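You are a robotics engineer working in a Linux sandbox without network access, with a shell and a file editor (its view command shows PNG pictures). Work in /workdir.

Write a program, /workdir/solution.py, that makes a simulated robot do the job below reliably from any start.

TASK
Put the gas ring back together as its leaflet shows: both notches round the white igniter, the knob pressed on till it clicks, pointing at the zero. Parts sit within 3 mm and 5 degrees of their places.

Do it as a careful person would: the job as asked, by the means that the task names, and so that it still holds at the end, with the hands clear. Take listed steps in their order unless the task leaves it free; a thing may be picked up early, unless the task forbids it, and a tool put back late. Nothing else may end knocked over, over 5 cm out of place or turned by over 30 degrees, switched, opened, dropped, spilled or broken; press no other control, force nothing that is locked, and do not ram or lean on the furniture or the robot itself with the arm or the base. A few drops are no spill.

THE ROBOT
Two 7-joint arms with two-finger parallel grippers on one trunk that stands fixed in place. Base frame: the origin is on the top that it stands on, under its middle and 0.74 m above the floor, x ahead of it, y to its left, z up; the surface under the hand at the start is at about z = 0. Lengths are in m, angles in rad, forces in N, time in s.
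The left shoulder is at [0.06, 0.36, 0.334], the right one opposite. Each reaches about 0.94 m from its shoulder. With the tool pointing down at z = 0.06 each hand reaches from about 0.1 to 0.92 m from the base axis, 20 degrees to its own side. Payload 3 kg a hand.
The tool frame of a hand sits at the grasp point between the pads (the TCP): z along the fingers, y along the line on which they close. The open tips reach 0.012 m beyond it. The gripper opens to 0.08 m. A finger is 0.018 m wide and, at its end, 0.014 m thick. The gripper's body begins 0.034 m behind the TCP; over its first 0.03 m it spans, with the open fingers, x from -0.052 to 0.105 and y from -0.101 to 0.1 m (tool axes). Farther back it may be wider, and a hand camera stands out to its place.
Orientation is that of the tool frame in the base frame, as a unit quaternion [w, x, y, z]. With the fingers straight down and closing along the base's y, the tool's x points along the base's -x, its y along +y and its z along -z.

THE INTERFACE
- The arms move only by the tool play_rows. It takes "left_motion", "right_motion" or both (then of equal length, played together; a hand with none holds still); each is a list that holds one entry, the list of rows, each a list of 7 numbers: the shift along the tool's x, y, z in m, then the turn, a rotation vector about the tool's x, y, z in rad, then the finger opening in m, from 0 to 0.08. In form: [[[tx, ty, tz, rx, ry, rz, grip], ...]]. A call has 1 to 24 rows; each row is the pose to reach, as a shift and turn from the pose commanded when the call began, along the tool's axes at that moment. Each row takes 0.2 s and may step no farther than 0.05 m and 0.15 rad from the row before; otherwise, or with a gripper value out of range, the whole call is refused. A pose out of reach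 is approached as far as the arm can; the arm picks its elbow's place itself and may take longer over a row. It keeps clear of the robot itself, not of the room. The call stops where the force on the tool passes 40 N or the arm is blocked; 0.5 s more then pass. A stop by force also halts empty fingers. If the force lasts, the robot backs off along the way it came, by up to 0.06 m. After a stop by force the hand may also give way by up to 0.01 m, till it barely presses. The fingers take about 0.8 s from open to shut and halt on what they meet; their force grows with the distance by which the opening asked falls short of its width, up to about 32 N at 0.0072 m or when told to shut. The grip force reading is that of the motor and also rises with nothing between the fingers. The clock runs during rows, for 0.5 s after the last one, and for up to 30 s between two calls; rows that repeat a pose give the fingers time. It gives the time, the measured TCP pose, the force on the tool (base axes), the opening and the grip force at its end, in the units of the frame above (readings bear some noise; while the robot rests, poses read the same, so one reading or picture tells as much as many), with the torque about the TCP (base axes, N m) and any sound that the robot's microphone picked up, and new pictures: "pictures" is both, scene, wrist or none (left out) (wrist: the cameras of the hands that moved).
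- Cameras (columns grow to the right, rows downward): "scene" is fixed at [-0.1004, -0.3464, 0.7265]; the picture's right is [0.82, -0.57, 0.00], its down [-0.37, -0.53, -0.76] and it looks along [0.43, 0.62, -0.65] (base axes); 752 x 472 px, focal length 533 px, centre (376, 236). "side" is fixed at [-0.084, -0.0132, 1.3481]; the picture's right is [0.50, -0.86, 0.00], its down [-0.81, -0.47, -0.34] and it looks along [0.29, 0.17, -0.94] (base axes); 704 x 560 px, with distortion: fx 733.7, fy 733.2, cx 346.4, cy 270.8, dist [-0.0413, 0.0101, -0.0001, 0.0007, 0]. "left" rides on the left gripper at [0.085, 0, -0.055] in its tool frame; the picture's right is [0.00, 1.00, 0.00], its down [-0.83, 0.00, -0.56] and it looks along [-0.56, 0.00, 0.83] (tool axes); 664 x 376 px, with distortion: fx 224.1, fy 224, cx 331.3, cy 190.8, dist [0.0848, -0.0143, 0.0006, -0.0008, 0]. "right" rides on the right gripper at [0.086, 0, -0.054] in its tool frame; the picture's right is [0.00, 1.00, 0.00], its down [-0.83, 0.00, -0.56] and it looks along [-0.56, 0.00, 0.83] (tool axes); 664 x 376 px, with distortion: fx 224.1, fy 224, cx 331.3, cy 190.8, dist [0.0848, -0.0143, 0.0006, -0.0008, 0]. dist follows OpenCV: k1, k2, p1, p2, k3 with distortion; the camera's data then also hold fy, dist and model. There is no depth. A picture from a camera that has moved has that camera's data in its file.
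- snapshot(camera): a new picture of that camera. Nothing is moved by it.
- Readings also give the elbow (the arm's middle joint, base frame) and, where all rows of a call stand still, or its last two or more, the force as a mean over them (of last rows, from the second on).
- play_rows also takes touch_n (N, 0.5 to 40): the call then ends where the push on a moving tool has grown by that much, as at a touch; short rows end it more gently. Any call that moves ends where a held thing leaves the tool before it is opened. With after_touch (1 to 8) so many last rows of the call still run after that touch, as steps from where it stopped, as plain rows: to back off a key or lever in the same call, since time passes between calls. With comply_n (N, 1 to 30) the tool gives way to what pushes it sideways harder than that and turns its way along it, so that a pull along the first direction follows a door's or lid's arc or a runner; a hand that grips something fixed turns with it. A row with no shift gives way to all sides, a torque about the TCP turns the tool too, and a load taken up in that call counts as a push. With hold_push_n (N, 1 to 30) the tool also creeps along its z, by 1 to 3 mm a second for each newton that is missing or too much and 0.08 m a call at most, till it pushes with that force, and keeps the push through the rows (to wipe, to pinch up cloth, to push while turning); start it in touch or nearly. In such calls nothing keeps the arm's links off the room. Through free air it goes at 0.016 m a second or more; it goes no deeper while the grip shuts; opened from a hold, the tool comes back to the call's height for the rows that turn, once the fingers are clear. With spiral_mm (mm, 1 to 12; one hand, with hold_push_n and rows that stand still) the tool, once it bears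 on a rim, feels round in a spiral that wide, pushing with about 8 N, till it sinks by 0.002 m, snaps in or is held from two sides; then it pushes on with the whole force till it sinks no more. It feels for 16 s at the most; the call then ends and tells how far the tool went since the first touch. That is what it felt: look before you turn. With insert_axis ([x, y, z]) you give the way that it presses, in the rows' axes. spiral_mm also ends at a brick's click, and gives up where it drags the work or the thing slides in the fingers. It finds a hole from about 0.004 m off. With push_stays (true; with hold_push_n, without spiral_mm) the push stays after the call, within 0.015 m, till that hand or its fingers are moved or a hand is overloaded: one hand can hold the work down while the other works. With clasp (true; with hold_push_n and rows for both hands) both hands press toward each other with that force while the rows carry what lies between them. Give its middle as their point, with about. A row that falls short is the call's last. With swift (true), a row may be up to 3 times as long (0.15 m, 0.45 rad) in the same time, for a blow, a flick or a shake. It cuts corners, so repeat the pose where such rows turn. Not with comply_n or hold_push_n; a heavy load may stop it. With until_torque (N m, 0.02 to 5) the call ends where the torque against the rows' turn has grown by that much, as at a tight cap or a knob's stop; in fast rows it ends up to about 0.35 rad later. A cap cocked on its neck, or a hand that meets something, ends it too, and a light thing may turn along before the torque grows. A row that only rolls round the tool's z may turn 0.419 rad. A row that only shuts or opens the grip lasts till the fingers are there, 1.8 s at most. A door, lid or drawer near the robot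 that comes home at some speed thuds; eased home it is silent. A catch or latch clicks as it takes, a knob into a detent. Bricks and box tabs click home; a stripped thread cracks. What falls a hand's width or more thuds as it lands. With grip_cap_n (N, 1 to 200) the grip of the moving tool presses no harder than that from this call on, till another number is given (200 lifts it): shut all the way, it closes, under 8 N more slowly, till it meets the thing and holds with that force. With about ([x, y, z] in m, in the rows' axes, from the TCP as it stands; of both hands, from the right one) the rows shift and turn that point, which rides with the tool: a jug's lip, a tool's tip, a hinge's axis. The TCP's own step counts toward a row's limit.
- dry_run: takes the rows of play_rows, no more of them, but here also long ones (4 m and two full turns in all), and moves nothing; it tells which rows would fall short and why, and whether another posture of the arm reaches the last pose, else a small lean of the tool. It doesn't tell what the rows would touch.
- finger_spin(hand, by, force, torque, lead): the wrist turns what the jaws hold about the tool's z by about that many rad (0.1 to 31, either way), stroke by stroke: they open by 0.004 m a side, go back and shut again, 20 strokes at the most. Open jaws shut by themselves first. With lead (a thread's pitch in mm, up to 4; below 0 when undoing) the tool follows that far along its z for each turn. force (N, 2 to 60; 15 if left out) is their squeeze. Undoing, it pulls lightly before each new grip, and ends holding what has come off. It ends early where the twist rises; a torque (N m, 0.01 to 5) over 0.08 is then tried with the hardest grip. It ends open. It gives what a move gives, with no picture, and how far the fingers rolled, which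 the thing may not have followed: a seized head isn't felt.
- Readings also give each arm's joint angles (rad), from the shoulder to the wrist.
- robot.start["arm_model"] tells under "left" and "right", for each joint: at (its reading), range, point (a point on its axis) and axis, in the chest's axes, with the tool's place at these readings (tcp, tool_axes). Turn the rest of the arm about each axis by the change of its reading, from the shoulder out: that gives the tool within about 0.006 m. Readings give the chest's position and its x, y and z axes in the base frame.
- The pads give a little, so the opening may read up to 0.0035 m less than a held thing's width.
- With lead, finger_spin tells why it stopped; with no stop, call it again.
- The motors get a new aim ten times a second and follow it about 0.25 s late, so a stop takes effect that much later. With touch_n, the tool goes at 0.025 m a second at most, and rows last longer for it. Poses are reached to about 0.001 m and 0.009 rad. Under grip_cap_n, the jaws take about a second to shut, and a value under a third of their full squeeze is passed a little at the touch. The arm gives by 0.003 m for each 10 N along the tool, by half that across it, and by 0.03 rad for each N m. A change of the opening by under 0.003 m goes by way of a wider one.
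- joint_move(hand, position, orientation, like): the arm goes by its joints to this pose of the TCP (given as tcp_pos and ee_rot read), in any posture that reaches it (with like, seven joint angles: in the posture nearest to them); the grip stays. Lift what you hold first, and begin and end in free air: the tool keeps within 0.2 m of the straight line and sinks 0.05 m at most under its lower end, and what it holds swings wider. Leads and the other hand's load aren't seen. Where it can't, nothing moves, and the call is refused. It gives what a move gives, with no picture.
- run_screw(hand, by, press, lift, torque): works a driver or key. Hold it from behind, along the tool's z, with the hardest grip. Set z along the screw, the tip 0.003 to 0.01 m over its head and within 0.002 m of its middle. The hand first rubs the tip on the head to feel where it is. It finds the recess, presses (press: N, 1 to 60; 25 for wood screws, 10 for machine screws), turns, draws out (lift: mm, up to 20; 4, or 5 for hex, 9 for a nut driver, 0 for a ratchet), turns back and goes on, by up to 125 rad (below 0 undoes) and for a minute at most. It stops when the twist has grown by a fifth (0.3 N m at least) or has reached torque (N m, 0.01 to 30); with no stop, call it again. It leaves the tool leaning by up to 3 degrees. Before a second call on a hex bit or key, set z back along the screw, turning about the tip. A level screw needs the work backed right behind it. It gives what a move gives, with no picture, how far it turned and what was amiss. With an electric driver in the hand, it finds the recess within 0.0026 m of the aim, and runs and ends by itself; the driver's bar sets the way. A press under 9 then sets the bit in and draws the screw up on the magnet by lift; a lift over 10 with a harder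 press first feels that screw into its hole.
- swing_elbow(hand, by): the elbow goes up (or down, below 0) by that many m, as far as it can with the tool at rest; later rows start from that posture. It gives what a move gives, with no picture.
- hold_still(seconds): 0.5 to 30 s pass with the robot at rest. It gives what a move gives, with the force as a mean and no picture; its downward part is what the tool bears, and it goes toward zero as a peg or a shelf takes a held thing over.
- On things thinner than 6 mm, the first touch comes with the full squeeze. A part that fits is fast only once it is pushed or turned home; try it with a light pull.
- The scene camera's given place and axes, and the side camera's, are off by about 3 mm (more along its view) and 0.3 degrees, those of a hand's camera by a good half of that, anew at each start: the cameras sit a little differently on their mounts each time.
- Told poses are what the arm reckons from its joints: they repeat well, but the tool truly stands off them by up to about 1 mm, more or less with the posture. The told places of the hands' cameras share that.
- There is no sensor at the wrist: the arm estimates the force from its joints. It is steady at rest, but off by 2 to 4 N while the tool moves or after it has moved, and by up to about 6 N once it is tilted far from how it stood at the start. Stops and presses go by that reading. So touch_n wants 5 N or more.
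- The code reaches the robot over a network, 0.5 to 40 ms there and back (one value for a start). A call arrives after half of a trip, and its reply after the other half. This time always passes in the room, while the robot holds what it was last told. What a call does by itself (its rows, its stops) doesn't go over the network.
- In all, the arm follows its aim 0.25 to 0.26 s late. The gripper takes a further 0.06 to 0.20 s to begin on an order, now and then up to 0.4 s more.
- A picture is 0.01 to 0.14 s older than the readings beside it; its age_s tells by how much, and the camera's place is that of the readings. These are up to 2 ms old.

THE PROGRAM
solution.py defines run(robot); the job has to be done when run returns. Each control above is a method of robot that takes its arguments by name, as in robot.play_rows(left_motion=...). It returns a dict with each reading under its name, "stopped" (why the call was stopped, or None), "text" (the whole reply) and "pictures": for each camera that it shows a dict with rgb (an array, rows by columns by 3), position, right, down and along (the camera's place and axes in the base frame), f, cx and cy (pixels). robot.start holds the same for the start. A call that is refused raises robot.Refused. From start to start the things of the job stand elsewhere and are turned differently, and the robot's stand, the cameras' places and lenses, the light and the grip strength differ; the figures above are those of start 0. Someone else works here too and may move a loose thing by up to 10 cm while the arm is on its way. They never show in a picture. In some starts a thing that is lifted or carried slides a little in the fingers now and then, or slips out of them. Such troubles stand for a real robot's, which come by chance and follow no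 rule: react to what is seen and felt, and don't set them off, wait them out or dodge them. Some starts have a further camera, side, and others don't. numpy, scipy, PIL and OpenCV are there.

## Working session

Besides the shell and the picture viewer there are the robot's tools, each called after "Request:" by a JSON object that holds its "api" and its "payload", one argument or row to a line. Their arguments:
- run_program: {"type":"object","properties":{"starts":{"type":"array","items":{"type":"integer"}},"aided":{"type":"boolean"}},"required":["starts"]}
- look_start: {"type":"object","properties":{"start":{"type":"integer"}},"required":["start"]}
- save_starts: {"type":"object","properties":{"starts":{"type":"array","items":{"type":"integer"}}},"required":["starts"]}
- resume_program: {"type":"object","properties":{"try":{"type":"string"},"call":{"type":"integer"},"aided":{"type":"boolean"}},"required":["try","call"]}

Start 0 reads:
clock: 0.0
left_tcp_pos: [0.3536, 0.5034, 0.3524]
left_ee_rot: [0.0, -0.001, 1.0, 0.0]
left_ft_force: [0.0, 0.0, 0.0]
left_moment: [0.0, 0.0, 0.0]
left_width: 0.08
left_gripper_force: 0.0
left_joint angles: [-0.396, -0.728, -0.051, 2.677, -0.037, 1.192, -0.421]
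left_elbow: [-0.0789, 0.3059, 0.625]
right_tcp_pos: [0.5566, 0.0522, 0.3528]
right_ee_rot: [-0.002, 0.0, 1.0, 0.0]
right_ft_force: [0.0, 0.0, 0.0]
right_moment: [0.0, 0.0, 0.0]
right_width: 0.08
right_gripper_force: 0.1
right_joint angles: [0.627, 0.288, 0.075, 1.632, -0.021, 1.225, 0.707]
right_elbow: [0.193, -0.2559, 0.614]
chest position: [-0.0, -0.0001, 0.3339]
chest axes: [[1.0, 0.0004, 0.0], [-0.0004, 1.0, 0.0], [0.0, 0.0, 1.0]]
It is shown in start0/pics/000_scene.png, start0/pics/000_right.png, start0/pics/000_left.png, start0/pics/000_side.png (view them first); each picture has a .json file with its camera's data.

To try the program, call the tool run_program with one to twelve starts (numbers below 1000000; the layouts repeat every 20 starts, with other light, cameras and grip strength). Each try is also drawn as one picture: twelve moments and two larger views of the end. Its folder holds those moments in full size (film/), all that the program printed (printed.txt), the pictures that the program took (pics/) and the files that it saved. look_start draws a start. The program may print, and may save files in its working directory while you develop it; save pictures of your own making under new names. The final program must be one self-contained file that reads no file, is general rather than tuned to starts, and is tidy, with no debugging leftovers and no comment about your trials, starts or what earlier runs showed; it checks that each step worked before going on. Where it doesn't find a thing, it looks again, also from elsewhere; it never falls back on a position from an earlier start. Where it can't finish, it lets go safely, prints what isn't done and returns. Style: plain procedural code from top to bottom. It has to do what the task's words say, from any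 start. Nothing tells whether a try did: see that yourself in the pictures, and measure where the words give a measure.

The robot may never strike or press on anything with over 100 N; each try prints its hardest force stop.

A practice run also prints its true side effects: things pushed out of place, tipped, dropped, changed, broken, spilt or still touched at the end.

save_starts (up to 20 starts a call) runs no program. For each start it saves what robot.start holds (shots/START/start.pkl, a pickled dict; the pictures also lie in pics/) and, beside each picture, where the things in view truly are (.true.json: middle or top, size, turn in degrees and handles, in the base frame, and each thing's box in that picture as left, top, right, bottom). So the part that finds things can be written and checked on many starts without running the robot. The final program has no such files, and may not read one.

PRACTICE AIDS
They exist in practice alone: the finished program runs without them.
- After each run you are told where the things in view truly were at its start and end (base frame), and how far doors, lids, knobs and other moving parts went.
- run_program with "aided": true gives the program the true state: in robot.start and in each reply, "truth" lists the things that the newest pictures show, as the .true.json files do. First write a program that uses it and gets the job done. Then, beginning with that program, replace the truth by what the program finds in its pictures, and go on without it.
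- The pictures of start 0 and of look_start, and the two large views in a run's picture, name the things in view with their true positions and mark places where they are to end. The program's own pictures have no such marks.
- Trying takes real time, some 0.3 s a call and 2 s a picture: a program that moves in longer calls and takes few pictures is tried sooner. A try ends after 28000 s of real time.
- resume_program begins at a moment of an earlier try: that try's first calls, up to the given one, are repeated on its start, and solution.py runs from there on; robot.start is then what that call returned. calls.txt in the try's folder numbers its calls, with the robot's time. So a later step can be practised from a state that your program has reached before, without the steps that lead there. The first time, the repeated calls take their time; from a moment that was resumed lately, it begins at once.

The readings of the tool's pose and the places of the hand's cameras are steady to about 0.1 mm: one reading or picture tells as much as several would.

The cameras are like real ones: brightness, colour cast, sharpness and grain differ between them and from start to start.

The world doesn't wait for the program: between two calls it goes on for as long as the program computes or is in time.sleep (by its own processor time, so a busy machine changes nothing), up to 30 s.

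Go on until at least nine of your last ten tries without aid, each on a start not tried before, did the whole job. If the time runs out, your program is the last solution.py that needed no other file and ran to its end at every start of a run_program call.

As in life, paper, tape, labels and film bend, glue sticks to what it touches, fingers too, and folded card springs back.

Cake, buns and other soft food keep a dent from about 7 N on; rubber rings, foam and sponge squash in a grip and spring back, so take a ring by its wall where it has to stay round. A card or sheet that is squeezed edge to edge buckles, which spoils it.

```bash
cd /workdir; ls -laR . | head -50; cat start0/pics/*.json
```

```text
.:
total 16
drwxr-xr-x  4 agent agent 4096 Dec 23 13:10 .
drwxr-xr-x 22 root  root  4096 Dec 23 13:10 ..
drwxr-xr-x  2 agent agent 4096 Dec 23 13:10 pics
drwxr-xr-x  3 agent agent 4096 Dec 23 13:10 start0

./pics:
total 8
drwxr-xr-x 2 agent agent 4096 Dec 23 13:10 .
drwxr-xr-x 4 agent agent 4096 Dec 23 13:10 ..

./start0:
total 12
drwxr-xr-x 3 agent agent 4096 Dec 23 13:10 .
drwxr-xr-x 4 agent agent 4096 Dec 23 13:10 ..
drwxr-xr-x 2 agent agent 4096 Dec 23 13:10 pics

./start0/pics:
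total 1712
drwxr-xr-x 2 agent agent   4096 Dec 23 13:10 .
drwxr-xr-x 3 agent agent   4096 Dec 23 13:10 ..
-rw-r--r-- 1 agent agent    273 Jan  1  1970 000_left.json
-rw-r--r-- 1 agent agent 355349 Jan  1  1970 000_left.png
-rw-r--r-- 1 agent agent    276 Jan  1  1970 000_right.json
-rw-r--r-- 1 agent agent 379953 Jan  1  1970 000_right.png
-rw-r--r-- 1 agent agent    198 Jan  1  1970 000_scene.json
-rw-r--r-- 1 agent agent 461275 Jan  1  1970 000_scene.png
-rw-r--r-- 1 agent agent    276 Jan  1  1970 000_side.json
-rw-r--r-- 1 agent agent 525066 Jan  1  1970 000_side.png
{"position": [0.2689, 0.5036, 0.4075], "right": [0.0008, 1.0, 0.0003], "down": [0.8265, -0.0009, 0.563], "along": [0.563, -0.0002, -0.8265], "f": 224.1, "cx": 331.3, "cy": 190.8, "fy": 224.0, "dist": [0.0848, -0.0143, 0.0006, -0.0008, 0], "model": "radial", "age_s": 0.022}{"position": [0.4718, 0.0528, 0.4079], "right": [0.0022, 1.0, -0.0001], "down": [0.8288, -0.0018, 0.5596], "along": [0.5596, -0.0013, -0.8288], "f": 224.1, "cx": 331.3, "cy": 190.8, "fy": 224.0, "dist": [0.0848, -0.0143, 0.0006, -0.0008, 0], "model": "radial", "age_s": 0.027}{"position": [-0.1004, -0.3464, 0.7265], "right": [0.8219, -0.5696, 0.0], "down": [-0.37, -0.5339, -0.7603], "along": [0.4331, 0.6249, -0.6496], "f": 532.9, "cx": 376.0, "cy": 236.0, "age_s": 0.016}{"position": [-0.084, -0.0132, 1.3481], "right": [0.5021, -0.8648, 0.0], "down": [-0.8147, -0.473, -0.3356], "along": [0.2902, 0.1685, -0.942], "f": 733.7, "cx": 346.4, "cy": 270.8, "fy": 733.2, "dist": [-0.0413, 0.0101, -0.0001, 0.0007, 0], "model": "radial", "age_s": 0.018}
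```

View /workdir/start0/pics/000_scene.png

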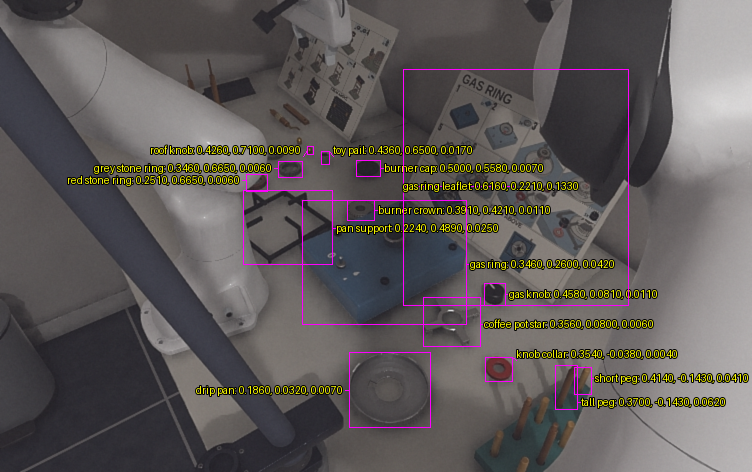

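View /workdir/start0/pics/000_right.png

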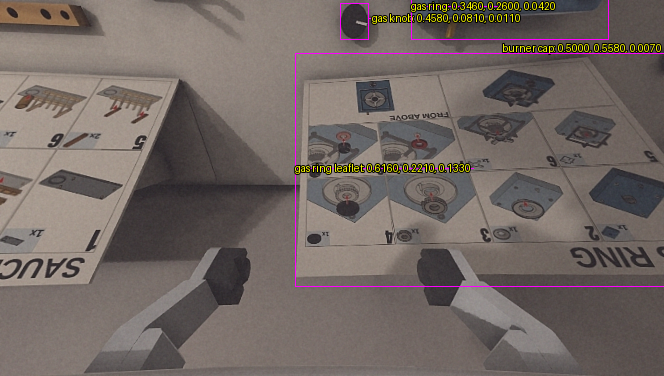

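View /workdir/start0/pics/000_left.png

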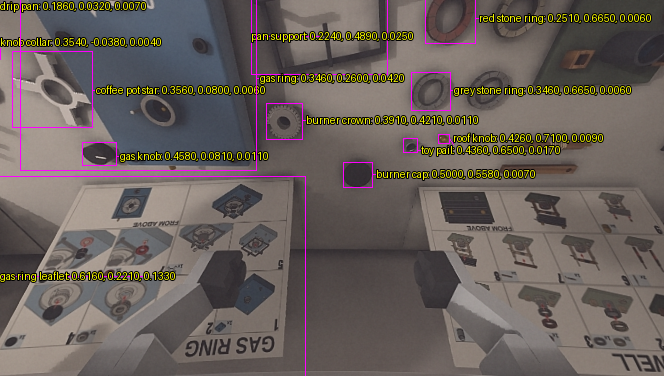

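View /workdir/start0/pics/000_side.png

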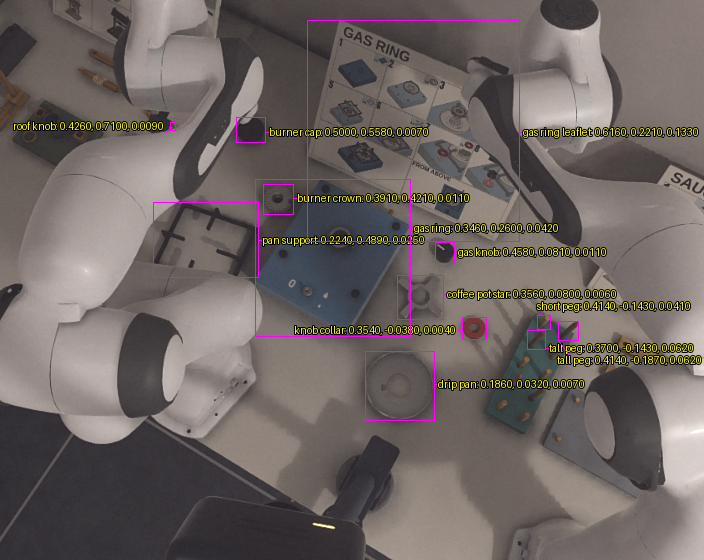

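Request:
{"api": "save_starts", "payload": {
  "starts": [0,1,2,3,4,5,6,7,8,9,10,11,12,13,14,15,16,17,18,19]
}}

```text
shots/0: start.pkl, pics/000_scene.true.json, pics/000_right.true.json, pics/000_left.true.json, pics/000_side.true.json
shots/1: start.pkl, pics/000_scene.true.json, pics/000_right.true.json, pics/000_left.true.json, pics/000_side.true.json
shots/2: start.pkl, pics/000_scene.true.json, pics/000_right.true.json, pics/000_left.true.json, pics/000_side.true.json
shots/3: start.pkl, pics/000_scene.true.json, pics/000_right.true.json, pics/000_left.true.json, pics/000_side.true.json
shots/4: start.pkl, pics/000_scene.true.json, pics/000_right.true.json, pics/000_left.true.json, pics/000_side.true.json
shots/5: start.pkl, pics/000_scene.true.json, pics/000_right.true.json, pics/000_left.true.json, pics/000_side.true.json
shots/6: start.pkl, pics/000_scene.true.json, pics/000_right.true.json, pics/000_left.true.json, pics/000_side.true.json
shots/7: start.pkl, pics/000_scene.true.json, pics/000_right.true.json, pics/000_left.true.json, pics/000_side.true.json
shots/8: start.pkl, pics/000_scene.true.json, pics/000_right.true.json, pics/000_left.true.json, pics/000_side.true.json
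shots/9: start.pkl, pics/000_scene.true.json, pics/000_right.true.json, pics/000_left.true.json, pics/000_side.true.json
shots/10: start.pkl, pics/000_scene.true.json, pics/000_right.true.json, pics/000_left.true.json, pics/000_side.true.json
shots/11: start.pkl, pics/000_scene.true.json, pics/000_right.true.json, pics/000_left.true.json, pics/000_side.true.json
shots/12: start.pkl, pics/000_scene.true.json, pics/000_right.true.json, pics/000_left.true.json, pics/000_side.true.json
shots/13: start.pkl, pics/000_scene.true.json, pics/000_right.true.json, pics/000_left.true.json, pics/000_side.true.json
shots/14: start.pkl, pics/000_scene.true.json, pics/000_right.true.json, pics/000_left.true.json, pics/000_side.true.json
shots/15: start.pkl, pics/000_scene.true.json, pics/000_right.true.json, pics/000_left.true.json, pics/000_side.true.json
shots/16: start.pkl, pics/000_scene.true.json, pics/000_right.true.json, pics/000_left.true.json, pics/000_side.true.json
shots/17: start.pkl, pics/000_scene.true.json, pics/000_right.true.json, pics/000_left.true.json, pics/000_side.true.json
shots/18: start.pkl, pics/000_scene.true.json, pics/000_right.true.json, pics/000_left.true.json, pics/000_side.true.json
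shots/19: start.pkl, pics/000_scene.true.json, pics/000_right.true.json, pics/000_left.true.json, pics/000_side.true.json
```

```bash
cd /workdir; nproc; free -g; python3 -c "import cv2, numpy, scipy, PIL; print(cv2.__version__, numpy.__version__, scipy.__version__)"; pip list 2>/dev/null
```

```text
2
               total        used        free      shared  buff/cache   available
Mem:               3           0           3           0           0           3
Swap:              0           0           0
4.12.0 2.3.5 1.16.1
```

```bash
cd /workdir; ls shots/0 shots/0/pics; cat shots/0/pics/000_side.true.json; python3 -c "
import pickle
s=pickle.load(open('shots/0/start.pkl','rb'))
for k,v in s.items():
    if k=='pictures':
        for c,p in v.items(): print(c,{a:(b if a!='rgb' else b.shape) for a,b in p.items()})
    else: print(k,v)
"; python3 --version; which gcc g++ cc
```

```text
shots/0:
pics
start.pkl

shots/0/pics:
000_left.json
000_left.png
000_left.true.json
000_right.json
000_right.png
000_right.true.json
000_scene.json
000_scene.png
000_scene.true.json
000_side.json
000_side.png
000_side.true.json
{"time_s": 0.0, "things": [{"name": "drip pan", "centre": [0.186, 0.032, 0.007], "size": [0.124, 0.124, 0.013], "yaw": 128.0, "tilt": 0, "foot_top_z": [0.0, 0.013], "box": [365, 351, 434, 420]}, {"name": "burner crown", "centre": [0.391, 0.421, 0.011], "size": [0.057, 0.057, 0.022], "yaw": -75.0, "tilt": 0, "foot_top_z": [0.0, 0.022], "box": [263, 184, 293, 214]}, {"name": "burner cap", "centre": [0.5, 0.558, 0.007], "size": [0.058, 0.058, 0.014], "yaw": -35.0, "tilt": 0, "foot_top_z": [0.0, 0.014], "box": [236, 117, 265, 142]}, {"name": "pan support", "centre": [0.224, 0.489, 0.025], "size": [0.163, 0.163, 0.05], "yaw": 10.0, "tilt": 0, "foot_top_z": [0.0, 0.05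], "box": [153, 202, 258, 277]}, {"name": "coffee pot star", "centre": [0.356, 0.08, 0.006], "size": [0.104, 0.104, 0.012], "yaw": 167.0, "tilt": 0, "foot_top_z": [0.0, 0.012], "box": [397, 275, 443, 319]}, {"name": "knob collar", "centre": [0.354, -0.038, 0.004], "size": [0.039, 0.039, 0.008], "yaw": -137.0, "tilt": 0, "foot_top_z": [0.0, 0.008], "box": [462, 317, 486, 339]}, {"name": "gas knob", "centre": [0.458, 0.081, 0.011], "size": [0.036, 0.036, 0.022], "yaw": -100.0, "tilt": 0, "foot_top_z": [0.0, 0.022], "box": [435, 242, 454, 263]}, {"name": "gas ring leaflet", "centre": [0.616, 0.221, 0.133], "size": [0.42, 0.193, 0.265], "yaw": -87.0, "tilt": 0, "foot_top_z": [0.0, 0.265], "box": [307, 20, 519, 241]}, {"name": "toy pail", "centre": [0.436, 0.65, 0.017], "size": [0.024, 0.02, 0.033], "yaw": 120.0, "tilt": 0, "foot_top_z": [0.0, 0.033]}, {"name": "grey stone ring", "centre": [0.346, 0.665, 0.006], "size": [0.052, 0.052, 0.012], "yaw": 90.0, "tilt": 0, "foot_top_z": [0.0, 0.012]}, {"name": "short peg", "centre": [0.414, -0.143, 0.041], "size": [0.01, 0.01, 0.07], "yaw": 90.0, "tilt": 0, "foot_top_z": [0.006, 0.076], "box": [537, 315, 550, 329]}, {"name": "red stone ring", "centre": [0.251, 0.665, 0.006], "size": [0.056, 0.056, 0.012], "yaw": 123.0, "tilt": 0, "foot_top_z": [0.0, 0.012]}, {"name": "tall peg", "centre": [0.37, -0.143, 0.062], "size": [0.01, 0.01, 0.112], "yaw": 90.0, "tilt": 0, "foot_top_z": [0.006, 0.118], "box": [527, 330, 545, 349]}, {"name": "gas ring", "centre": [0.346, 0.26, 0.042], "size": [0.2, 0.264, 0.083], "yaw": -90.0, "tilt": 0, "foot_top_z": [0.0, 0.083], "box": [255, 179, 410, 336]}, {"name": "tall peg", "centre": [0.414, -0.187, 0.062], "size": [0.01, 0.01, 0.112], "yaw": 90.0, "tilt": 0, "foot_top_z": [0.006, 0.118], "box": [558,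 321, 578, 340]}, {"name": "roof knob", "centre": [0.426, 0.71, 0.009], "size": [0.015, 0.015, 0.018], "yaw": 90.0, "tilt": 0, "foot_top_z": [0.0, 0.018], "box": [170, 122, 175, 130]}]}stopped None
text clock: 0.0
left_tcp_pos: [0.3536, 0.5034, 0.3524]
left_ee_rot: [0.0, -0.001, 1.0, 0.0]
left_ft_force: [0.0, 0.0, 0.0]
left_moment: [0.0, 0.0, 0.0]
left_width: 0.08
left_gripper_force: 0.0
left_joint angles: [-0.396, -0.728, -0.051, 2.677, -0.037, 1.192, -0.421]
left_elbow: [-0.0789, 0.3059, 0.625]
right_tcp_pos: [0.5566, 0.0522, 0.3528]
right_ee_rot: [-0.002, 0.0, 1.0, 0.0]
right_ft_force: [0.0, 0.0, 0.0]
right_moment: [0.0, 0.0, 0.0]
right_width: 0.08
right_gripper_force: 0.1
right_joint angles: [0.627, 0.288, 0.075, 1.632, -0.021, 1.225, 0.707]
right_elbow: [0.193, -0.2559, 0.614]
chest position: [-0.0, -0.0001, 0.3339]
chest axes: [[1.0, 0.0004, 0.0], [-0.0004, 1.0, 0.0], [0.0, 0.0, 1.0]]
clock 0.0
left_tcp_pos [0.3536, 0.5034, 0.3524]
left_ee_rot [0.0, -0.001, 1.0, 0.0]
left_ft_force [0.0, 0.0, 0.0]
left_moment [0.0, 0.0, 0.0]
left_width 0.08
left_gripper_force 0.0
left_joint angles [-0.396, -0.728, -0.051, 2.677, -0.037, 1.192, -0.421]
left_elbow [-0.0789, 0.3059, 0.625]
right_tcp_pos [0.5566, 0.0522, 0.3528]
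right_ee_rot [-0.002, 0.0, 1.0, 0.0]
right_ft_force [0.0, 0.0, 0.0]
right_moment [0.0, 0.0, 0.0]
right_width 0.08
right_gripper_force 0.1
right_joint angles [0.627, 0.288, 0.075, 1.632, -0.021, 1.225, 0.707]
right_elbow [0.193, -0.2559, 0.614]
chest position [-0.0, -0.0001, 0.3339]
chest axes [[1.0, 0.0004, 0.0], [-0.0004, 1.0, 0.0], [0.0, 0.0, 1.0]]
scene {'position': array([-0.1004, -0.3464,  0.7265]), 'right': array([ 0.8219, -0.5696,  0.    ]), 'down': array([-0.37  , -0.5339, -0.7603]), 'along': array([ 0.4331,  0.6249, -0.6496]), 'f': 532.9, 'cx': 376.0, 'cy': 236.0, 'age_s': 0.016, 'rgb': (472, 752, 3)}
right {'position': array([0.4718, 0.0528, 0.4079]), 'right': array([ 2.2e-03,  1.0e+00, -1.0e-04]), 'down': array([ 0.8288, -0.0018,  0.5596]), 'along': array([ 0.5596, -0.0013, -0.8288]), 'f': 224.1, 'cx': 331.3, 'cy': 190.8, 'fy': 224.0, 'dist': array([ 0.0848, -0.0143,  0.0006, -0.0008,  0.    ]), 'model': 'radial', 'age_s': 0.027, 'rgb': (376, 664, 3)}
left {'position': array([0.2689, 0.5036, 0.4075]), 'right': array([8.e-04, 1.e+00, 3.e-04]), 'down': array([ 0.8265, -0.0009,  0.563 ]), 'along': array([ 5.630e-01, -2.000e-04, -8.265e-01]), 'f': 224.1, 'cx': 331.3, 'cy': 190.8, 'fy': 224.0, 'dist': array([ 0.0848, -0.0143,  0.0006, -0.0008,  0.    ]), 'model': 'radial', 'age_s': 0.022, 'rgb': (376, 664, 3)}
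side {'position': array([-0.084 , -0.0132,  1.3481]), 'right': array([ 0.5021, -0.8648,  0.    ]), 'down': array([-0.8147, -0.473 , -0.3356]), 'along': array([ 0.2902,  0.1685, -0.942 ]), 'f': 733.7, 'cx': 346.4, 'cy': 270.8, 'fy': 733.2, 'dist': array([-0.0413,  0.0101, -0.0001,  0.0007,  0.    ]), 'model': 'radial', 'age_s': 0.018, 'rgb': (560, 704, 3)}
arm_model {'left': {'at': [-0.39654, -0.7285, -0.05061, 2.67751, -0.03595, 1.19154, -0.42062], 'range': [[-2.86234, 2.86234], [-1.72788, 1.72788], [-2.86234, 2.86234], [0.10472, 3.03687], [-2.86234, 2.86234], [-0.57596, 3.12414], [-3.64774, 2.07694]], 'point': [[0.06, 0.36, 0.0], [0.06, 0.36, 0.0], [-0.1341, 0.2787, 0.2358], [-0.079, 0.3063, 0.2907], [0.2733, 0.4673, 0.2254], [0.2733, 0.4673, 0.2254], [0.3537, 0.5033, 0.1184]], 'axis': [[0.0, 0.0, -1.0], [-0.3862, 0.9224, 0.0], [0.6141, 0.2571, -0.7461], [-0.4206, 0.9066, -0.0337], [-0.8481, -0.3797, 0.3696], [-0.4087, 0.9127, -0.0003], [-0.0007, 0.0, 1.0]], 'slides': [False, False, False, False, False, False, False], 'tcp': [0.3538, 0.5033, 0.0184], 'tool_axes': [[-1.0, -0.0005, -0.0007], [-0.0005, 1.0, 0.0], [0.0007, 0.0, -1.0]]}, 'right': {'at': [0.62727, 0.28833, 0.07453, 1.63136, -0.02059, 1.22522, 0.70686], 'range': [[-2.86234, 2.86234], [-1.72788, 1.72788], [-2.86234, 2.86234], [0.10472, 3.03687], [-2.86234, 2.86234], [-0.57596, 3.12414], [-3.64774, 2.07694]], 'point': [[0.06, -0.36, 0.0], [0.06, -0.36, 0.0], [0.1327, -0.3073, 0.303], [0.193, -0.256, 0.2796], [0.4902, -0.0049, 0.2261], [0.4902, -0.0049, 0.2261], [0.5569, 0.0522, 0.1189]], 'axis': [[0.0, 0.0, 1.0], [-0.5869, 0.8097, 0.0], [0.2302, 0.1669, 0.9587], [-0.643, 0.7656, 0.0212], [0.7151, 0.6101, -0.3411], [-0.6486, 0.7612, 0.0017], [-0.0031, -0.0004, -1.0]], 'slides': [False, False, False, False, False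, False, False], 'tcp': [0.5566, 0.0521, 0.0189], 'tool_axes': [[-1.0, 0.0011, 0.0031], [0.0011, 1.0, -0.0004], [-0.0031, -0.0004, -1.0]]}}
Python 3.13.15which: no gcc in (/usr/local/sbin:/usr/local/bin:/usr/sbin:/usr/bin:/sbin:/bin)
which: no g++ in (/usr/local/sbin:/usr/local/bin:/usr/sbin:/usr/bin:/sbin:/bin)
which: no cc in (/usr/local/sbin:/usr/local/bin:/usr/sbin:/usr/bin:/sbin:/bin)
```

```bash
cd /workdir; mkdir -p dev v; cat > dev/lay.py <<'E'
import json,glob,pickle
names=['gas ring','drip pan','burner crown','burner cap','pan support','coffee pot star','knob collar','gas knob','gas ring leaflet']
for s in range(20):
    T={}
    oth=[]
    for f in glob.glob(f'shots/{s}/pics/*.true.json'):
        for t in json.load(open(f))['things']:
            if t['name'] in names: T[t['name']]=t
            else: oth.append((t['name'],tuple(t['centre'][:2])))
    st=pickle.load(open(f'shots/{s}/start.pkl','rb'))
    print('---',s,st['left_tcp_pos'],st['right_tcp_pos'],st['scene']['position'],st['chest position'], 'side' in st)
    for n in names:
        if n in T:
            t=T[n];print('  ',n,t['centre'],t['size'],t['yaw'],t['tilt'],t['foot_top_z'], {k:v for k,v in t.items() if k not in('name','centre','size','yaw','tilt','foot_top_z','box')})
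        else: print('  ',n,'MISSING')
    print('   ',sorted(set(o[0] for o in oth)))
E
python3 dev/lay.py
python3 - <<'E'
import cv2,numpy as np
for c,sc in (('scene',0.66),('side',0.7)):
  for k in range(2):
    ims=[]
    for s in range(k*12,min(20,k*12+12)):
        im=cv2.imread(f'/workdir/shots/{s}/pics/000_{c}.png')
        im=cv2.resize(im,None,fx=sc,fy=sc,interpolation=cv2.INTER_AREA)
        cv2.putText(im,str(s),(5,25),0,0.8,(0,255,255),2);ims.append(im)
    while len(ims)%4: ims.append(ims[0]*0)
    cv2.imwrite(f'/workdir/v/all_{c}{k}.png',np.vstack([np.hstack(ims[i:i+4]) for i in range(0,len(ims),4)]))
E
```

```text
Traceback (most recent call last):
  File "/workdir/dev/lay.py", line 11, in <module>
    print('---',s,st['left_tcp_pos'],st['right_tcp_pos'],st['scene']['position'],st['chest position'], 'side' in st)
                                                         ~~^^^^^^^^^
KeyError: 'scene'
```

```bash
cd /workdir; sed -i "s/st\['scene'\]/st['pictures']['scene']/; s/'side' in st)/'side' in st['pictures'])/" dev/lay.py; python3 dev/lay.py
```

```text
--- 0 [0.3536, 0.5034, 0.3524] [0.5566, 0.0522, 0.3528] [-0.1004 -0.3464  0.7265] [-0.0, -0.0001, 0.3339] True
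   gas ring [0.346, 0.26, 0.042] [0.2, 0.264, 0.083] -90.0 0 [0.0, 0.083] {}
   drip pan [0.186, 0.032, 0.007] [0.124, 0.124, 0.013] 128.0 0 [0.0, 0.013] {}
   burner crown [0.391, 0.421, 0.011] [0.057, 0.057, 0.022] -75.0 0 [0.0, 0.022] {}
   burner cap [0.5, 0.558, 0.007] [0.058, 0.058, 0.014] -35.0 0 [0.0, 0.014] {}
   pan support [0.224, 0.489, 0.025] [0.163, 0.163, 0.05] 10.0 0 [0.0, 0.05] {}
   coffee pot star [0.356, 0.08, 0.006] [0.104, 0.104, 0.012] 167.0 0 [0.0, 0.012] {}
   knob collar [0.354, -0.038, 0.004] [0.039, 0.039, 0.008] -137.0 0 [0.0, 0.008] {}
   gas knob [0.458, 0.081, 0.011] [0.036, 0.036, 0.022] -100.0 0 [0.0, 0.022] {}
   gas ring leaflet [0.616, 0.221, 0.133] [0.42, 0.193, 0.265] -87.0 0 [0.0, 0.265] {}
    ['grey stone ring', 'red stone ring', 'roof knob', 'short peg', 'tall peg', 'toy pail']
--- 1 [0.5702, 0.0497, 0.2996] [0.4989, -0.3748, 0.3076] [ 0.0773 -0.6895  0.7672] [0.0002, 0.0001, 0.334] True
   gas ring MISSING
   drip pan [0.272, -0.242, 0.007] [0.124, 0.124, 0.013] 162.0 0 [0.0, 0.013] {}
   burner crown [0.365, 0.112, 0.011] [0.057, 0.057, 0.022] -5.0 0 [0.0, 0.022] {}
   burner cap [0.585, 0.252, 0.007] [0.058, 0.058, 0.014] 110.0 0 [0.0, 0.014] {}
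   pan support [0.215, 0.161, 0.025] [0.163, 0.163, 0.05] 92.0 0 [0.0, 0.05] {}
   coffee pot star [0.436, -0.215, 0.006] [0.104, 0.104, 0.012] 130.0 0 [0.0, 0.012] {}
   knob collar [0.199, -0.365, 0.004] [0.039, 0.039, 0.008] -8.0 0 [0.0, 0.008] {}
   gas knob [0.405, -0.341, 0.011] [0.036, 0.036, 0.022] -109.0 0 [0.0, 0.022] {}
   gas ring leaflet [0.622, -0.036, 0.133] [0.42, 0.193, 0.265] -90.0 0 [0.0, 0.265] {}
    ['short peg', 'tall peg']
--- 2 [0.6677, 0.1451, 0.2924] [0.3854, -0.3451, 0.2856] [ 0.5918 -0.6304  0.8874] [0.0, -0.0001, 0.3339] True
   gas ring MISSING
   drip pan [0.119, -0.212, 0.007] [0.124, 0.124, 0.013] 84.0 0 [0.0, 0.013] {}
   burner crown [0.399, 0.121, 0.011] [0.057, 0.057, 0.022] 147.0 0 [0.0, 0.022] {}
   burner cap [0.496, 0.275, 0.007] [0.058, 0.058, 0.014] 65.0 0 [0.0, 0.014] {}
   pan support [0.253, 0.169, 0.025] [0.163, 0.163, 0.05] -177.0 0 [0.0, 0.05] {}
   coffee pot star [0.431, -0.236, 0.006] [0.104, 0.104, 0.012] 112.0 0 [0.0, 0.012] {}
   knob collar [0.548, -0.279, 0.004] [0.039, 0.039, 0.008] 90.0 0 [0.0, 0.008] {}
   gas knob [0.608, -0.344, 0.011] [0.036, 0.036, 0.022] -74.0 0 [0.0, 0.022] {}
   gas ring leaflet [0.632, -0.021, 0.133] [0.42, 0.193, 0.265] -88.0 0 [0.0, 0.265] {}
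    ['short peg', 'tall peg']
--- 3 [0.5135, 0.1229, 0.3058] [0.4904, -0.2297, 0.2965] [0.0895 0.7081 0.7853] [0.0001, -0.0001, 0.3341] True
   gas ring [0.346, 0.06, 0.042] [0.2, 0.264, 0.083] -90.0 0 [0.0, 0.083] {}
   drip pan [0.268, -0.156, 0.007] [0.124, 0.124, 0.013] -174.0 0 [0.0, 0.013] {}
   burner crown [0.438, 0.27, 0.011] [0.057, 0.057, 0.022] 110.0 0 [0.0, 0.022] {}
   burner cap [0.412, 0.36, 0.007] [0.058, 0.058, 0.014] 114.0 0 [0.0, 0.014] {}
   pan support [0.229, 0.28, 0.025] [0.163, 0.163, 0.05] -99.0 0 [0.0, 0.05] {}
   coffee pot star [0.436, -0.115, 0.006] [0.104, 0.104, 0.012] 130.0 0 [0.0, 0.012] {}
   knob collar [0.322, -0.277, 0.004] [0.039, 0.039, 0.008] -65.0 0 [0.0, 0.008] {}
   gas knob [0.487, -0.312, 0.011] [0.036, 0.036, 0.022] 9.0 0 [0.0, 0.022] {}
   gas ring leaflet [0.63, 0.06, 0.133] [0.42, 0.193, 0.265] -90.0 0 [0.0, 0.265] {}
    ['short peg', 'tall peg']
--- 4 [0.6045, 0.0786, 0.2669] [0.5118, -0.4107, 0.3199] [ 0.1359 -0.8247  0.6731] [-0.0001, 0.0001, 0.3339] True
   gas ring MISSING
   drip pan [0.226, -0.191, 0.007] [0.124, 0.124, 0.013] 22.0 0 [0.0, 0.013] {}
   burner crown [0.455, 0.305, 0.011] [0.057, 0.057, 0.022] -117.0 0 [0.0, 0.022] {}
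   burner cap [0.479, 0.21, 0.007] [0.058, 0.058, 0.014] 9.0 0 [0.0, 0.014] {}
   pan support [0.251, 0.244, 0.025] [0.163, 0.163, 0.05] 46.0 0 [0.0, 0.05] {}
   coffee pot star [0.397, -0.174, 0.006] [0.104, 0.104, 0.012] 133.0 0 [0.0, 0.012] {}
   knob collar [0.487, -0.356, 0.004] [0.039, 0.039, 0.008] 19.0 0 [0.0, 0.008] {}
   gas knob [0.557, -0.365, 0.011] [0.036, 0.036, 0.022] 110.0 0 [0.0, 0.022] {}
   gas ring leaflet [0.626, -0.035, 0.133] [0.42, 0.193, 0.265] -91.0 0 [0.0, 0.265] {}
    ['short peg', 'tall peg']
--- 5 [0.3099, 0.449, 0.3577] [0.4844, 0.0225, 0.3282] [-0.0063  0.9977  0.7628] [-0.0001, -0.0, 0.3339] True
   gas ring [0.346, 0.36, 0.042] [0.2, 0.264, 0.083] -90.0 0 [0.0, 0.083] {}
   drip pan [0.241, 0.08, 0.007] [0.124, 0.124, 0.013] -118.0 0 [0.0, 0.013] {}
   burner crown [0.43, 0.507, 0.011] [0.057, 0.057, 0.022] -5.0 0 [0.0, 0.022] {}
   burner cap [0.358, 0.591, 0.007] [0.058, 0.058, 0.014] -161.0 0 [0.0, 0.014] {}
   pan support [0.198, 0.597, 0.025] [0.163, 0.163, 0.05] -177.0 0 [0.0, 0.05] {}
   coffee pot star [0.422, 0.154, 0.006] [0.104, 0.104, 0.012] 126.0 0 [0.0, 0.012] {}
   knob collar [0.56, 0.049, 0.004] [0.039, 0.039, 0.008] 10.0 0 [0.0, 0.008] {}
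   gas knob [0.396, 0.037, 0.011] [0.036, 0.036, 0.022] -115.0 0 [0.0, 0.022] {}
   gas ring leaflet MISSING
    ['short peg', 'tall peg']
--- 6 [0.5779, 0.1627, 0.3264] [0.5756, -0.3704, 0.2886] [0.2611 0.6415 0.8711] [-0.0, 0.0, 0.334] True
   gas ring MISSING
   drip pan [0.13, -0.204, 0.007] [0.124, 0.124, 0.013] -129.0 0 [0.0, 0.013] {}
   burner crown [0.411, 0.203, 0.011] [0.057, 0.057, 0.022] -28.0 0 [0.0, 0.022] {}
   burner cap [0.43, 0.3, 0.007] [0.058, 0.058, 0.014] -119.0 0 [0.0, 0.014] {}
   pan support [0.248, 0.245, 0.025] [0.163, 0.163, 0.05] 22.0 0 [0.0, 0.05] {}
   coffee pot star [0.368, -0.165, 0.006] [0.104, 0.104, 0.012] 145.0 0 [0.0, 0.012] {}
   knob collar [0.426, -0.371, 0.004] [0.039, 0.039, 0.008] -50.0 0 [0.0, 0.008] {}
   gas knob [0.413, -0.28, 0.011] [0.036, 0.036, 0.022] -165.0 0 [0.0, 0.022] {}
   gas ring leaflet [0.58, 0.01, 0.133] [0.42, 0.193, 0.265] -90.0 0 [0.0, 0.265] {}
    ['peg holder', 'saucer rack leaflet', 'short peg', 'tall peg']
--- 7 [0.5961, 0.08, 0.2849] [0.5391, -0.3357, 0.3577] [ 0.1213 -0.7395  0.7661] [0.0002, -0.0, 0.3339] True
   gas ring [0.346, 0.01, 0.042] [0.2, 0.264, 0.083] -90.0 0 [0.0, 0.083] {}
   drip pan [0.251, -0.18, 0.007] [0.124, 0.124, 0.013] -6.0 0 [0.0, 0.013] {}
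   burner crown [0.364, 0.241, 0.011] [0.057, 0.057, 0.022] -32.0 0 [0.0, 0.022] {}
   burner cap [0.48, 0.307, 0.007] [0.058, 0.058, 0.014] 91.0 0 [0.0, 0.014] {}
   pan support [0.217, 0.266, 0.025] [0.163, 0.163, 0.05] -98.0 0 [0.0, 0.05] {}
   coffee pot star [0.413, -0.178, 0.006] [0.104, 0.104, 0.012] 123.0 0 [0.0, 0.012] {}
   knob collar [0.383, -0.3, 0.004] [0.039, 0.039, 0.008] -58.0 0 [0.0, 0.008] {}
   gas knob [0.482, -0.406, 0.011] [0.036, 0.036, 0.022] 166.0 0 [0.0, 0.022] {}
   gas ring leaflet [0.63, -0.03, 0.133] [0.42, 0.193, 0.265] -89.0 0 [0.0, 0.265] {}
    ['short peg', 'tall peg']
--- 8 [0.3906, 0.5615, 0.3701] [0.6035, 0.017, 0.338] [-0.0931  1.2159  1.0253] [0.0, 0.0001, 0.3339] True
   gas ring [0.346, 0.36, 0.042] [0.2, 0.264, 0.083] -90.0 0 [0.0, 0.083] {}
   drip pan [0.203, 0.073, 0.007] [0.124, 0.124, 0.013] -85.0 0 [0.0, 0.013] {}
   burner crown [0.441, 0.513, 0.011] [0.057, 0.057, 0.022] -13.0 0 [0.0, 0.022] {}
   burner cap [0.422, 0.611, 0.007] [0.058, 0.058, 0.014] -1.0 0 [0.0, 0.014] {}
   pan support [0.236, 0.567, 0.025] [0.163, 0.163, 0.05] 91.0 0 [0.0, 0.05] {}
   coffee pot star [0.389, 0.143, 0.006] [0.104, 0.104, 0.012] 107.0 0 [0.0, 0.012] {}
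   knob collar [0.27, 0.194, 0.004] [0.039, 0.039, 0.008] -103.0 0 [0.0, 0.008] {}
   gas knob [0.479, 0.036, 0.011] [0.036, 0.036, 0.022] -56.0 0 [0.0, 0.022] {}
   gas ring leaflet MISSING
    ['saucer rack leaflet', 'short peg', 'tall peg', 'toy pail']
--- 9 [0.531, -0.0172, 0.3241] [0.3948, -0.4218, 0.3666] [-0.0419 -1.1066  0.8692] [0.0, 0.0002, 0.334] True
   gas ring MISSING
   drip pan [0.235, -0.272, 0.007] [0.124, 0.124, 0.013] 67.0 0 [0.0, 0.013] {}
   burner crown [0.413, 0.123, 0.011] [0.057, 0.057, 0.022] -27.0 0 [0.0, 0.022] {}
   burner cap [0.443, 0.265, 0.007] [0.058, 0.058, 0.014] -147.0 0 [0.0, 0.014] {}
   pan support [0.14, 0.169, 0.025] [0.163, 0.163, 0.05] 176.0 0 [0.0, 0.05] {}
   coffee pot star [0.404, -0.227, 0.006] [0.104, 0.104, 0.012] 117.0 0 [0.0, 0.012] {}
   knob collar [0.549, -0.378, 0.004] [0.039, 0.039, 0.008] -170.0 0 [0.0, 0.008] {}
   gas knob [0.392, -0.361, 0.011] [0.036, 0.036, 0.022] -85.0 0 [0.0, 0.022] {}
   gas ring leaflet [0.638, -0.06, 0.133] [0.42, 0.193, 0.265] -90.0 0 [0.0, 0.265] {}
    ['short peg', 'tall peg']
--- 10 [0.485, -0.0047, 0.3591] [0.45, -0.4984, 0.3194] [0.107  0.6518 0.7374] [-0.0, -0.0001, 0.334] True
   gas ring MISSING
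   drip pan [0.206, -0.257, 0.007] [0.124, 0.124, 0.013] -104.0 0 [0.0, 0.013] {}
   burner crown [0.459, 0.11, 0.011] [0.057, 0.057, 0.022] -98.0 0 [0.0, 0.022] {}
   burner cap [0.483, 0.28, 0.007] [0.058, 0.058, 0.014] 85.0 0 [0.0, 0.014] {}
   pan support [0.292, 0.163, 0.025] [0.163, 0.163, 0.05] -91.0 0 [0.0, 0.05] {}
   coffee pot star [0.415, -0.244, 0.006] [0.104, 0.104, 0.012] -149.0 0 [0.0, 0.012] {}
   knob collar [0.59, -0.378, 0.004] [0.039, 0.039, 0.008] 37.0 0 [0.0, 0.008] {}
   gas knob [0.246, -0.373, 0.011] [0.036, 0.036, 0.022] 10.0 0 [0.0, 0.022] {}
   gas ring leaflet [0.623, -0.002, 0.133] [0.42, 0.193, 0.265] -92.0 0 [0.0, 0.265] {}
    ['short peg', 'tall peg']
--- 11 [0.4512, 0.5313, 0.3728] [0.5553, 0.0687, 0.3365] [-0.0815  0.9186  0.9061] [-0.0, -0.0001, 0.3338] True
   gas ring [0.346, 0.46, 0.042] [0.2, 0.264, 0.083] -90.0 0 [0.0, 0.083] {}
   drip pan [0.217, 0.169, 0.007] [0.124, 0.124, 0.013] -165.0 0 [0.0, 0.013] {}
   burner crown [0.467, 0.619, 0.011] [0.057, 0.057, 0.022] -80.0 0 [0.0, 0.022] {}
   burner cap [0.368, 0.644, 0.007] [0.058, 0.058, 0.014] -142.0 0 [0.0, 0.014] {}
   pan support [0.168, 0.683, 0.025] [0.163, 0.163, 0.05] 79.0 0 [0.0, 0.05] {}
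   coffee pot star [0.384, 0.223, 0.006] [0.104, 0.104, 0.012] 117.0 0 [0.0, 0.012] {}
   knob collar [0.501, 0.212, 0.004] [0.039, 0.039, 0.008] 97.0 0 [0.0, 0.008] {}
   gas knob [0.517, 0.097, 0.011] [0.036, 0.036, 0.022] 106.0 0 [0.0, 0.022] {}
   gas ring leaflet [0.63, 0.46, 0.133] [0.42, 0.193, 0.265] -90.0 0 [0.0, 0.265] {}
    ['saucer rack leaflet', 'short peg', 'tall peg']
--- 12 [0.5155, 0.0217, 0.2679] [0.4354, -0.4319, 0.3609] [-0.0438 -0.6981  0.7375] [-0.0001, 0.0001, 0.334] True
   gas ring [0.346, -0.04, 0.042] [0.2, 0.264, 0.083] -90.0 0 [0.0, 0.083] {}
   drip pan [0.291, -0.227, 0.007] [0.124, 0.124, 0.013] 173.0 0 [0.0, 0.013] {}
   burner crown [0.461, 0.268, 0.011] [0.057, 0.057, 0.022] 13.0 0 [0.0, 0.022] {}
   burner cap [0.45, 0.147, 0.007] [0.058, 0.058, 0.014] -135.0 0 [0.0, 0.014] {}
   pan support [0.223, 0.196, 0.025] [0.163, 0.163, 0.05] 180.0 0 [0.0, 0.05] {}
   coffee pot star [0.445, -0.222, 0.006] [0.104, 0.104, 0.012] 129.0 0 [0.0, 0.012] {}
   knob collar [0.628, -0.344, 0.004] [0.039, 0.039, 0.008] 133.0 0 [0.0, 0.008] {}
   gas knob [0.474, -0.375, 0.011] [0.036, 0.036, 0.022] 15.0 0 [0.0, 0.022] {}
   gas ring leaflet [0.635, -0.084, 0.133] [0.42, 0.193, 0.265] -89.0 0 [0.0, 0.265] {}
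    ['short peg', 'tall peg']
--- 13 [0.5543, 0.0814, 0.3508] [0.47, -0.2778, 0.3355] [0.542  0.5387 0.7961] [-0.0, 0.0001, 0.3337] True
   gas ring MISSING
   drip pan [0.064, -0.149, 0.007] [0.124, 0.124, 0.013] -59.0 0 [0.0, 0.013] {}
   burner crown [0.388, 0.223, 0.011] [0.057, 0.057, 0.022] -5.0 0 [0.0, 0.022] {}
   burner cap [0.404, 0.31, 0.007] [0.058, 0.058, 0.014] -80.0 0 [0.0, 0.014] {}
   pan support [0.23, 0.26, 0.025] [0.163, 0.163, 0.05] -8.0 0 [0.0, 0.05] {}
   coffee pot star [0.262, -0.213, 0.006] [0.104, 0.104, 0.012] -94.0 0 [0.0, 0.012] {}
   knob collar [0.334, -0.319, 0.004] [0.039, 0.039, 0.008] -159.0 0 [0.0, 0.008] {}
   gas knob [0.399, -0.256, 0.011] [0.036, 0.036, 0.022] 114.0 0 [0.0, 0.022] {}
   gas ring leaflet [0.561, -0.045, 0.133] [0.42, 0.193, 0.265] -87.0 0 [0.0, 0.265] {}
    ['short peg', 'tall peg']
--- 14 [0.6707, 0.1967, 0.364] [0.6946, -0.3594, 0.2412] [0.2525 0.8676 0.6848] [0.0001, 0.0, 0.3342] True
   gas ring MISSING
   drip pan [0.206, -0.244, 0.007] [0.124, 0.124, 0.013] 27.0 0 [0.0, 0.013] {}
   burner crown [0.444, 0.193, 0.011] [0.057, 0.057, 0.022] 86.0 0 [0.0, 0.022] {}
   burner cap [0.53, 0.364, 0.007] [0.058, 0.058, 0.014] 162.0 0 [0.0, 0.014] {}
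   pan support [0.093, 0.182, 0.025] [0.163, 0.163, 0.05] 178.0 0 [0.0, 0.05] {}
   coffee pot star [0.399, -0.18, 0.006] [0.104, 0.104, 0.012] 123.0 0 [0.0, 0.012] {}
   knob collar [0.389, -0.311, 0.004] [0.039, 0.039, 0.008] 42.0 0 [0.0, 0.008] {}
   gas knob [0.469, -0.313, 0.011] [0.036, 0.036, 0.022] -115.0 0 [0.0, 0.022] {}
   gas ring leaflet [0.624, 0.001, 0.133] [0.42, 0.193, 0.265] -89.0 0 [0.0, 0.265] {}
    ['peg rail', 'saucer rack leaflet', 'short peg', 'tall peg']
--- 15 [0.5894, -0.0343, 0.3339] [0.4052, -0.3909, 0.3694] [-0.006 -0.65   0.815] [0.0002, 0.0, 0.334] True
   gas ring MISSING
   drip pan [0.297, -0.311, 0.007] [0.124, 0.124, 0.013] -77.0 0 [0.0, 0.013] {}
   burner crown [0.414, 0.084, 0.011] [0.057, 0.057, 0.022] -7.0 0 [0.0, 0.022] {}
   burner cap [0.472, 0.181, 0.007] [0.058, 0.058, 0.014] 117.0 0 [0.0, 0.014] {}
   pan support [0.264, 0.12, 0.025] [0.163, 0.163, 0.05] 83.0 0 [0.0, 0.05] {}
   coffee pot star [0.453, -0.266, 0.006] [0.104, 0.104, 0.012] 6.0 0 [0.0, 0.012] {}
   knob collar [0.445, -0.417, 0.004] [0.039, 0.039, 0.008] 86.0 0 [0.0, 0.008] {}
   gas knob [0.544, -0.408, 0.011] [0.036, 0.036, 0.022] 178.0 0 [0.0, 0.022] {}
   gas ring leaflet [0.624, -0.116, 0.133] [0.42, 0.193, 0.265] -90.0 0 [0.0, 0.265] {}
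    ['short peg', 'tall peg']
--- 16 [0.5414, 0.142, 0.2808] [0.4976, -0.2643, 0.2955] [0.162  0.9086 1.1527] [-0.0001, -0.0, 0.334] True
   gas ring [0.346, 0.06, 0.042] [0.2, 0.264, 0.083] -90.0 0 [0.0, 0.083] {}
   drip pan [0.132, -0.116, 0.007] [0.124, 0.124, 0.013] -2.0 0 [0.0, 0.013] {}
   burner crown [0.404, 0.25, 0.011] [0.057, 0.057, 0.022] 69.0 0 [0.0, 0.022] {}
   burner cap [0.525, 0.322, 0.007] [0.058, 0.058, 0.014] 84.0 0 [0.0, 0.014] {}
   pan support [0.242, 0.269, 0.025] [0.163, 0.163, 0.05] 173.0 0 [0.0, 0.05] {}
   coffee pot star [0.429, -0.129, 0.006] [0.104, 0.104, 0.012] 123.0 0 [0.0, 0.012] {}
   knob collar [0.286, -0.167, 0.004] [0.039, 0.039, 0.008] 162.0 0 [0.0, 0.008] {}
   gas knob [0.532, -0.281, 0.011] [0.036, 0.036, 0.022] -62.0 0 [0.0, 0.022] {}
   gas ring leaflet [0.633, -0.004, 0.133] [0.42, 0.193, 0.265] -89.0 0 [0.0, 0.265] {}
    ['short peg', 'tall peg']
--- 17 [0.5647, 0.0532, 0.3022] [0.4794, -0.4704, 0.3001] [0.1019 0.6912 0.6423] [0.0001, 0.0, 0.3341] True
   gas ring MISSING
   drip pan [0.265, -0.25, 0.007] [0.124, 0.124, 0.013] 174.0 0 [0.0, 0.013] {}
   burner crown [0.553, 0.258, 0.011] [0.057, 0.057, 0.022] 129.0 0 [0.0, 0.022] {}
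   burner cap [0.413, 0.194, 0.007] [0.058, 0.058, 0.014] 37.0 0 [0.0, 0.014] {}
   pan support [0.187, 0.193, 0.025] [0.163, 0.163, 0.05] -177.0 0 [0.0, 0.05] {}
   coffee pot star [0.43, -0.246, 0.006] [0.104, 0.104, 0.012] 137.0 0 [0.0, 0.012] {}
   knob collar [0.543, -0.377, 0.004] [0.039, 0.039, 0.008] 168.0 0 [0.0, 0.008] {}
   gas knob [0.465, -0.362, 0.011] [0.036, 0.036, 0.022] 31.0 0 [0.0, 0.022] {}
   gas ring leaflet [0.633, -0.063, 0.133] [0.42, 0.193, 0.265] -90.0 0 [0.0, 0.265] {}
    ['short peg', 'tall peg']
--- 18 [0.4077, 0.5339, 0.3684] [0.483, 0.0467, 0.3696] [-0.1345 -0.3161  0.7682] [-0.0, 0.0, 0.3341] True
   gas ring [0.346, 0.36, 0.042] [0.2, 0.264, 0.083] -90.0 0 [0.0, 0.083] {}
   drip pan [0.191, 0.094, 0.007] [0.124, 0.124, 0.013] 137.0 0 [0.0, 0.013] {}
   burner crown [0.536, 0.589, 0.011] [0.057, 0.057, 0.022] 34.0 0 [0.0, 0.022] {}
   burner cap [0.441, 0.548, 0.007] [0.058, 0.058, 0.014] -57.0 0 [0.0, 0.014] {}
   pan support [0.231, 0.568, 0.025] [0.163, 0.163, 0.05] 174.0 0 [0.0, 0.05] {}
   coffee pot star [0.436, 0.185, 0.006] [0.104, 0.104, 0.012] 130.0 0 [0.0, 0.012] {}
   knob collar [0.446, 0.037, 0.004] [0.039, 0.039, 0.008] -29.0 0 [0.0, 0.008] {}
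   gas knob [0.572, 0.009, 0.011] [0.036, 0.036, 0.022] -78.0 0 [0.0, 0.022] {}
   gas ring leaflet MISSING
    ['short peg', 'tall peg']
--- 19 [0.5581, 0.0447, 0.3029] [0.4871, -0.383, 0.3511] [ 0.016  -0.7952  0.6353] [0.0001, -0.0002, 0.3341] True
   gas ring [0.346, -0.04, 0.042] [0.2, 0.264, 0.083] -90.0 0 [0.0, 0.083] {}
   drip pan [0.257, -0.325, 0.007] [0.124, 0.124, 0.013] -113.0 0 [0.0, 0.013] {}
   burner crown [0.421, 0.144, 0.011] [0.057, 0.057, 0.022] 174.0 0 [0.0, 0.022] {}
   burner cap [0.405, 0.225, 0.007] [0.058, 0.058, 0.014] 9.0 0 [0.0, 0.014] {}
   pan support [0.171, 0.213, 0.025] [0.163, 0.163, 0.05] 7.0 0 [0.0, 0.05] {}
   coffee pot star [0.439, -0.236, 0.006] [0.104, 0.104, 0.012] -166.0 0 [0.0, 0.012] {}
   knob collar [0.319, -0.184, 0.004] [0.039, 0.039, 0.008] 39.0 0 [0.0, 0.008] {}
   gas knob [0.629, -0.33, 0.011] [0.036, 0.036, 0.022] 2.0 0 [0.0, 0.022] {}
   gas ring leaflet [0.622, -0.021, 0.133] [0.42, 0.193, 0.265] -89.0 0 [0.0, 0.265] {}
    ['short peg', 'tall peg']
```

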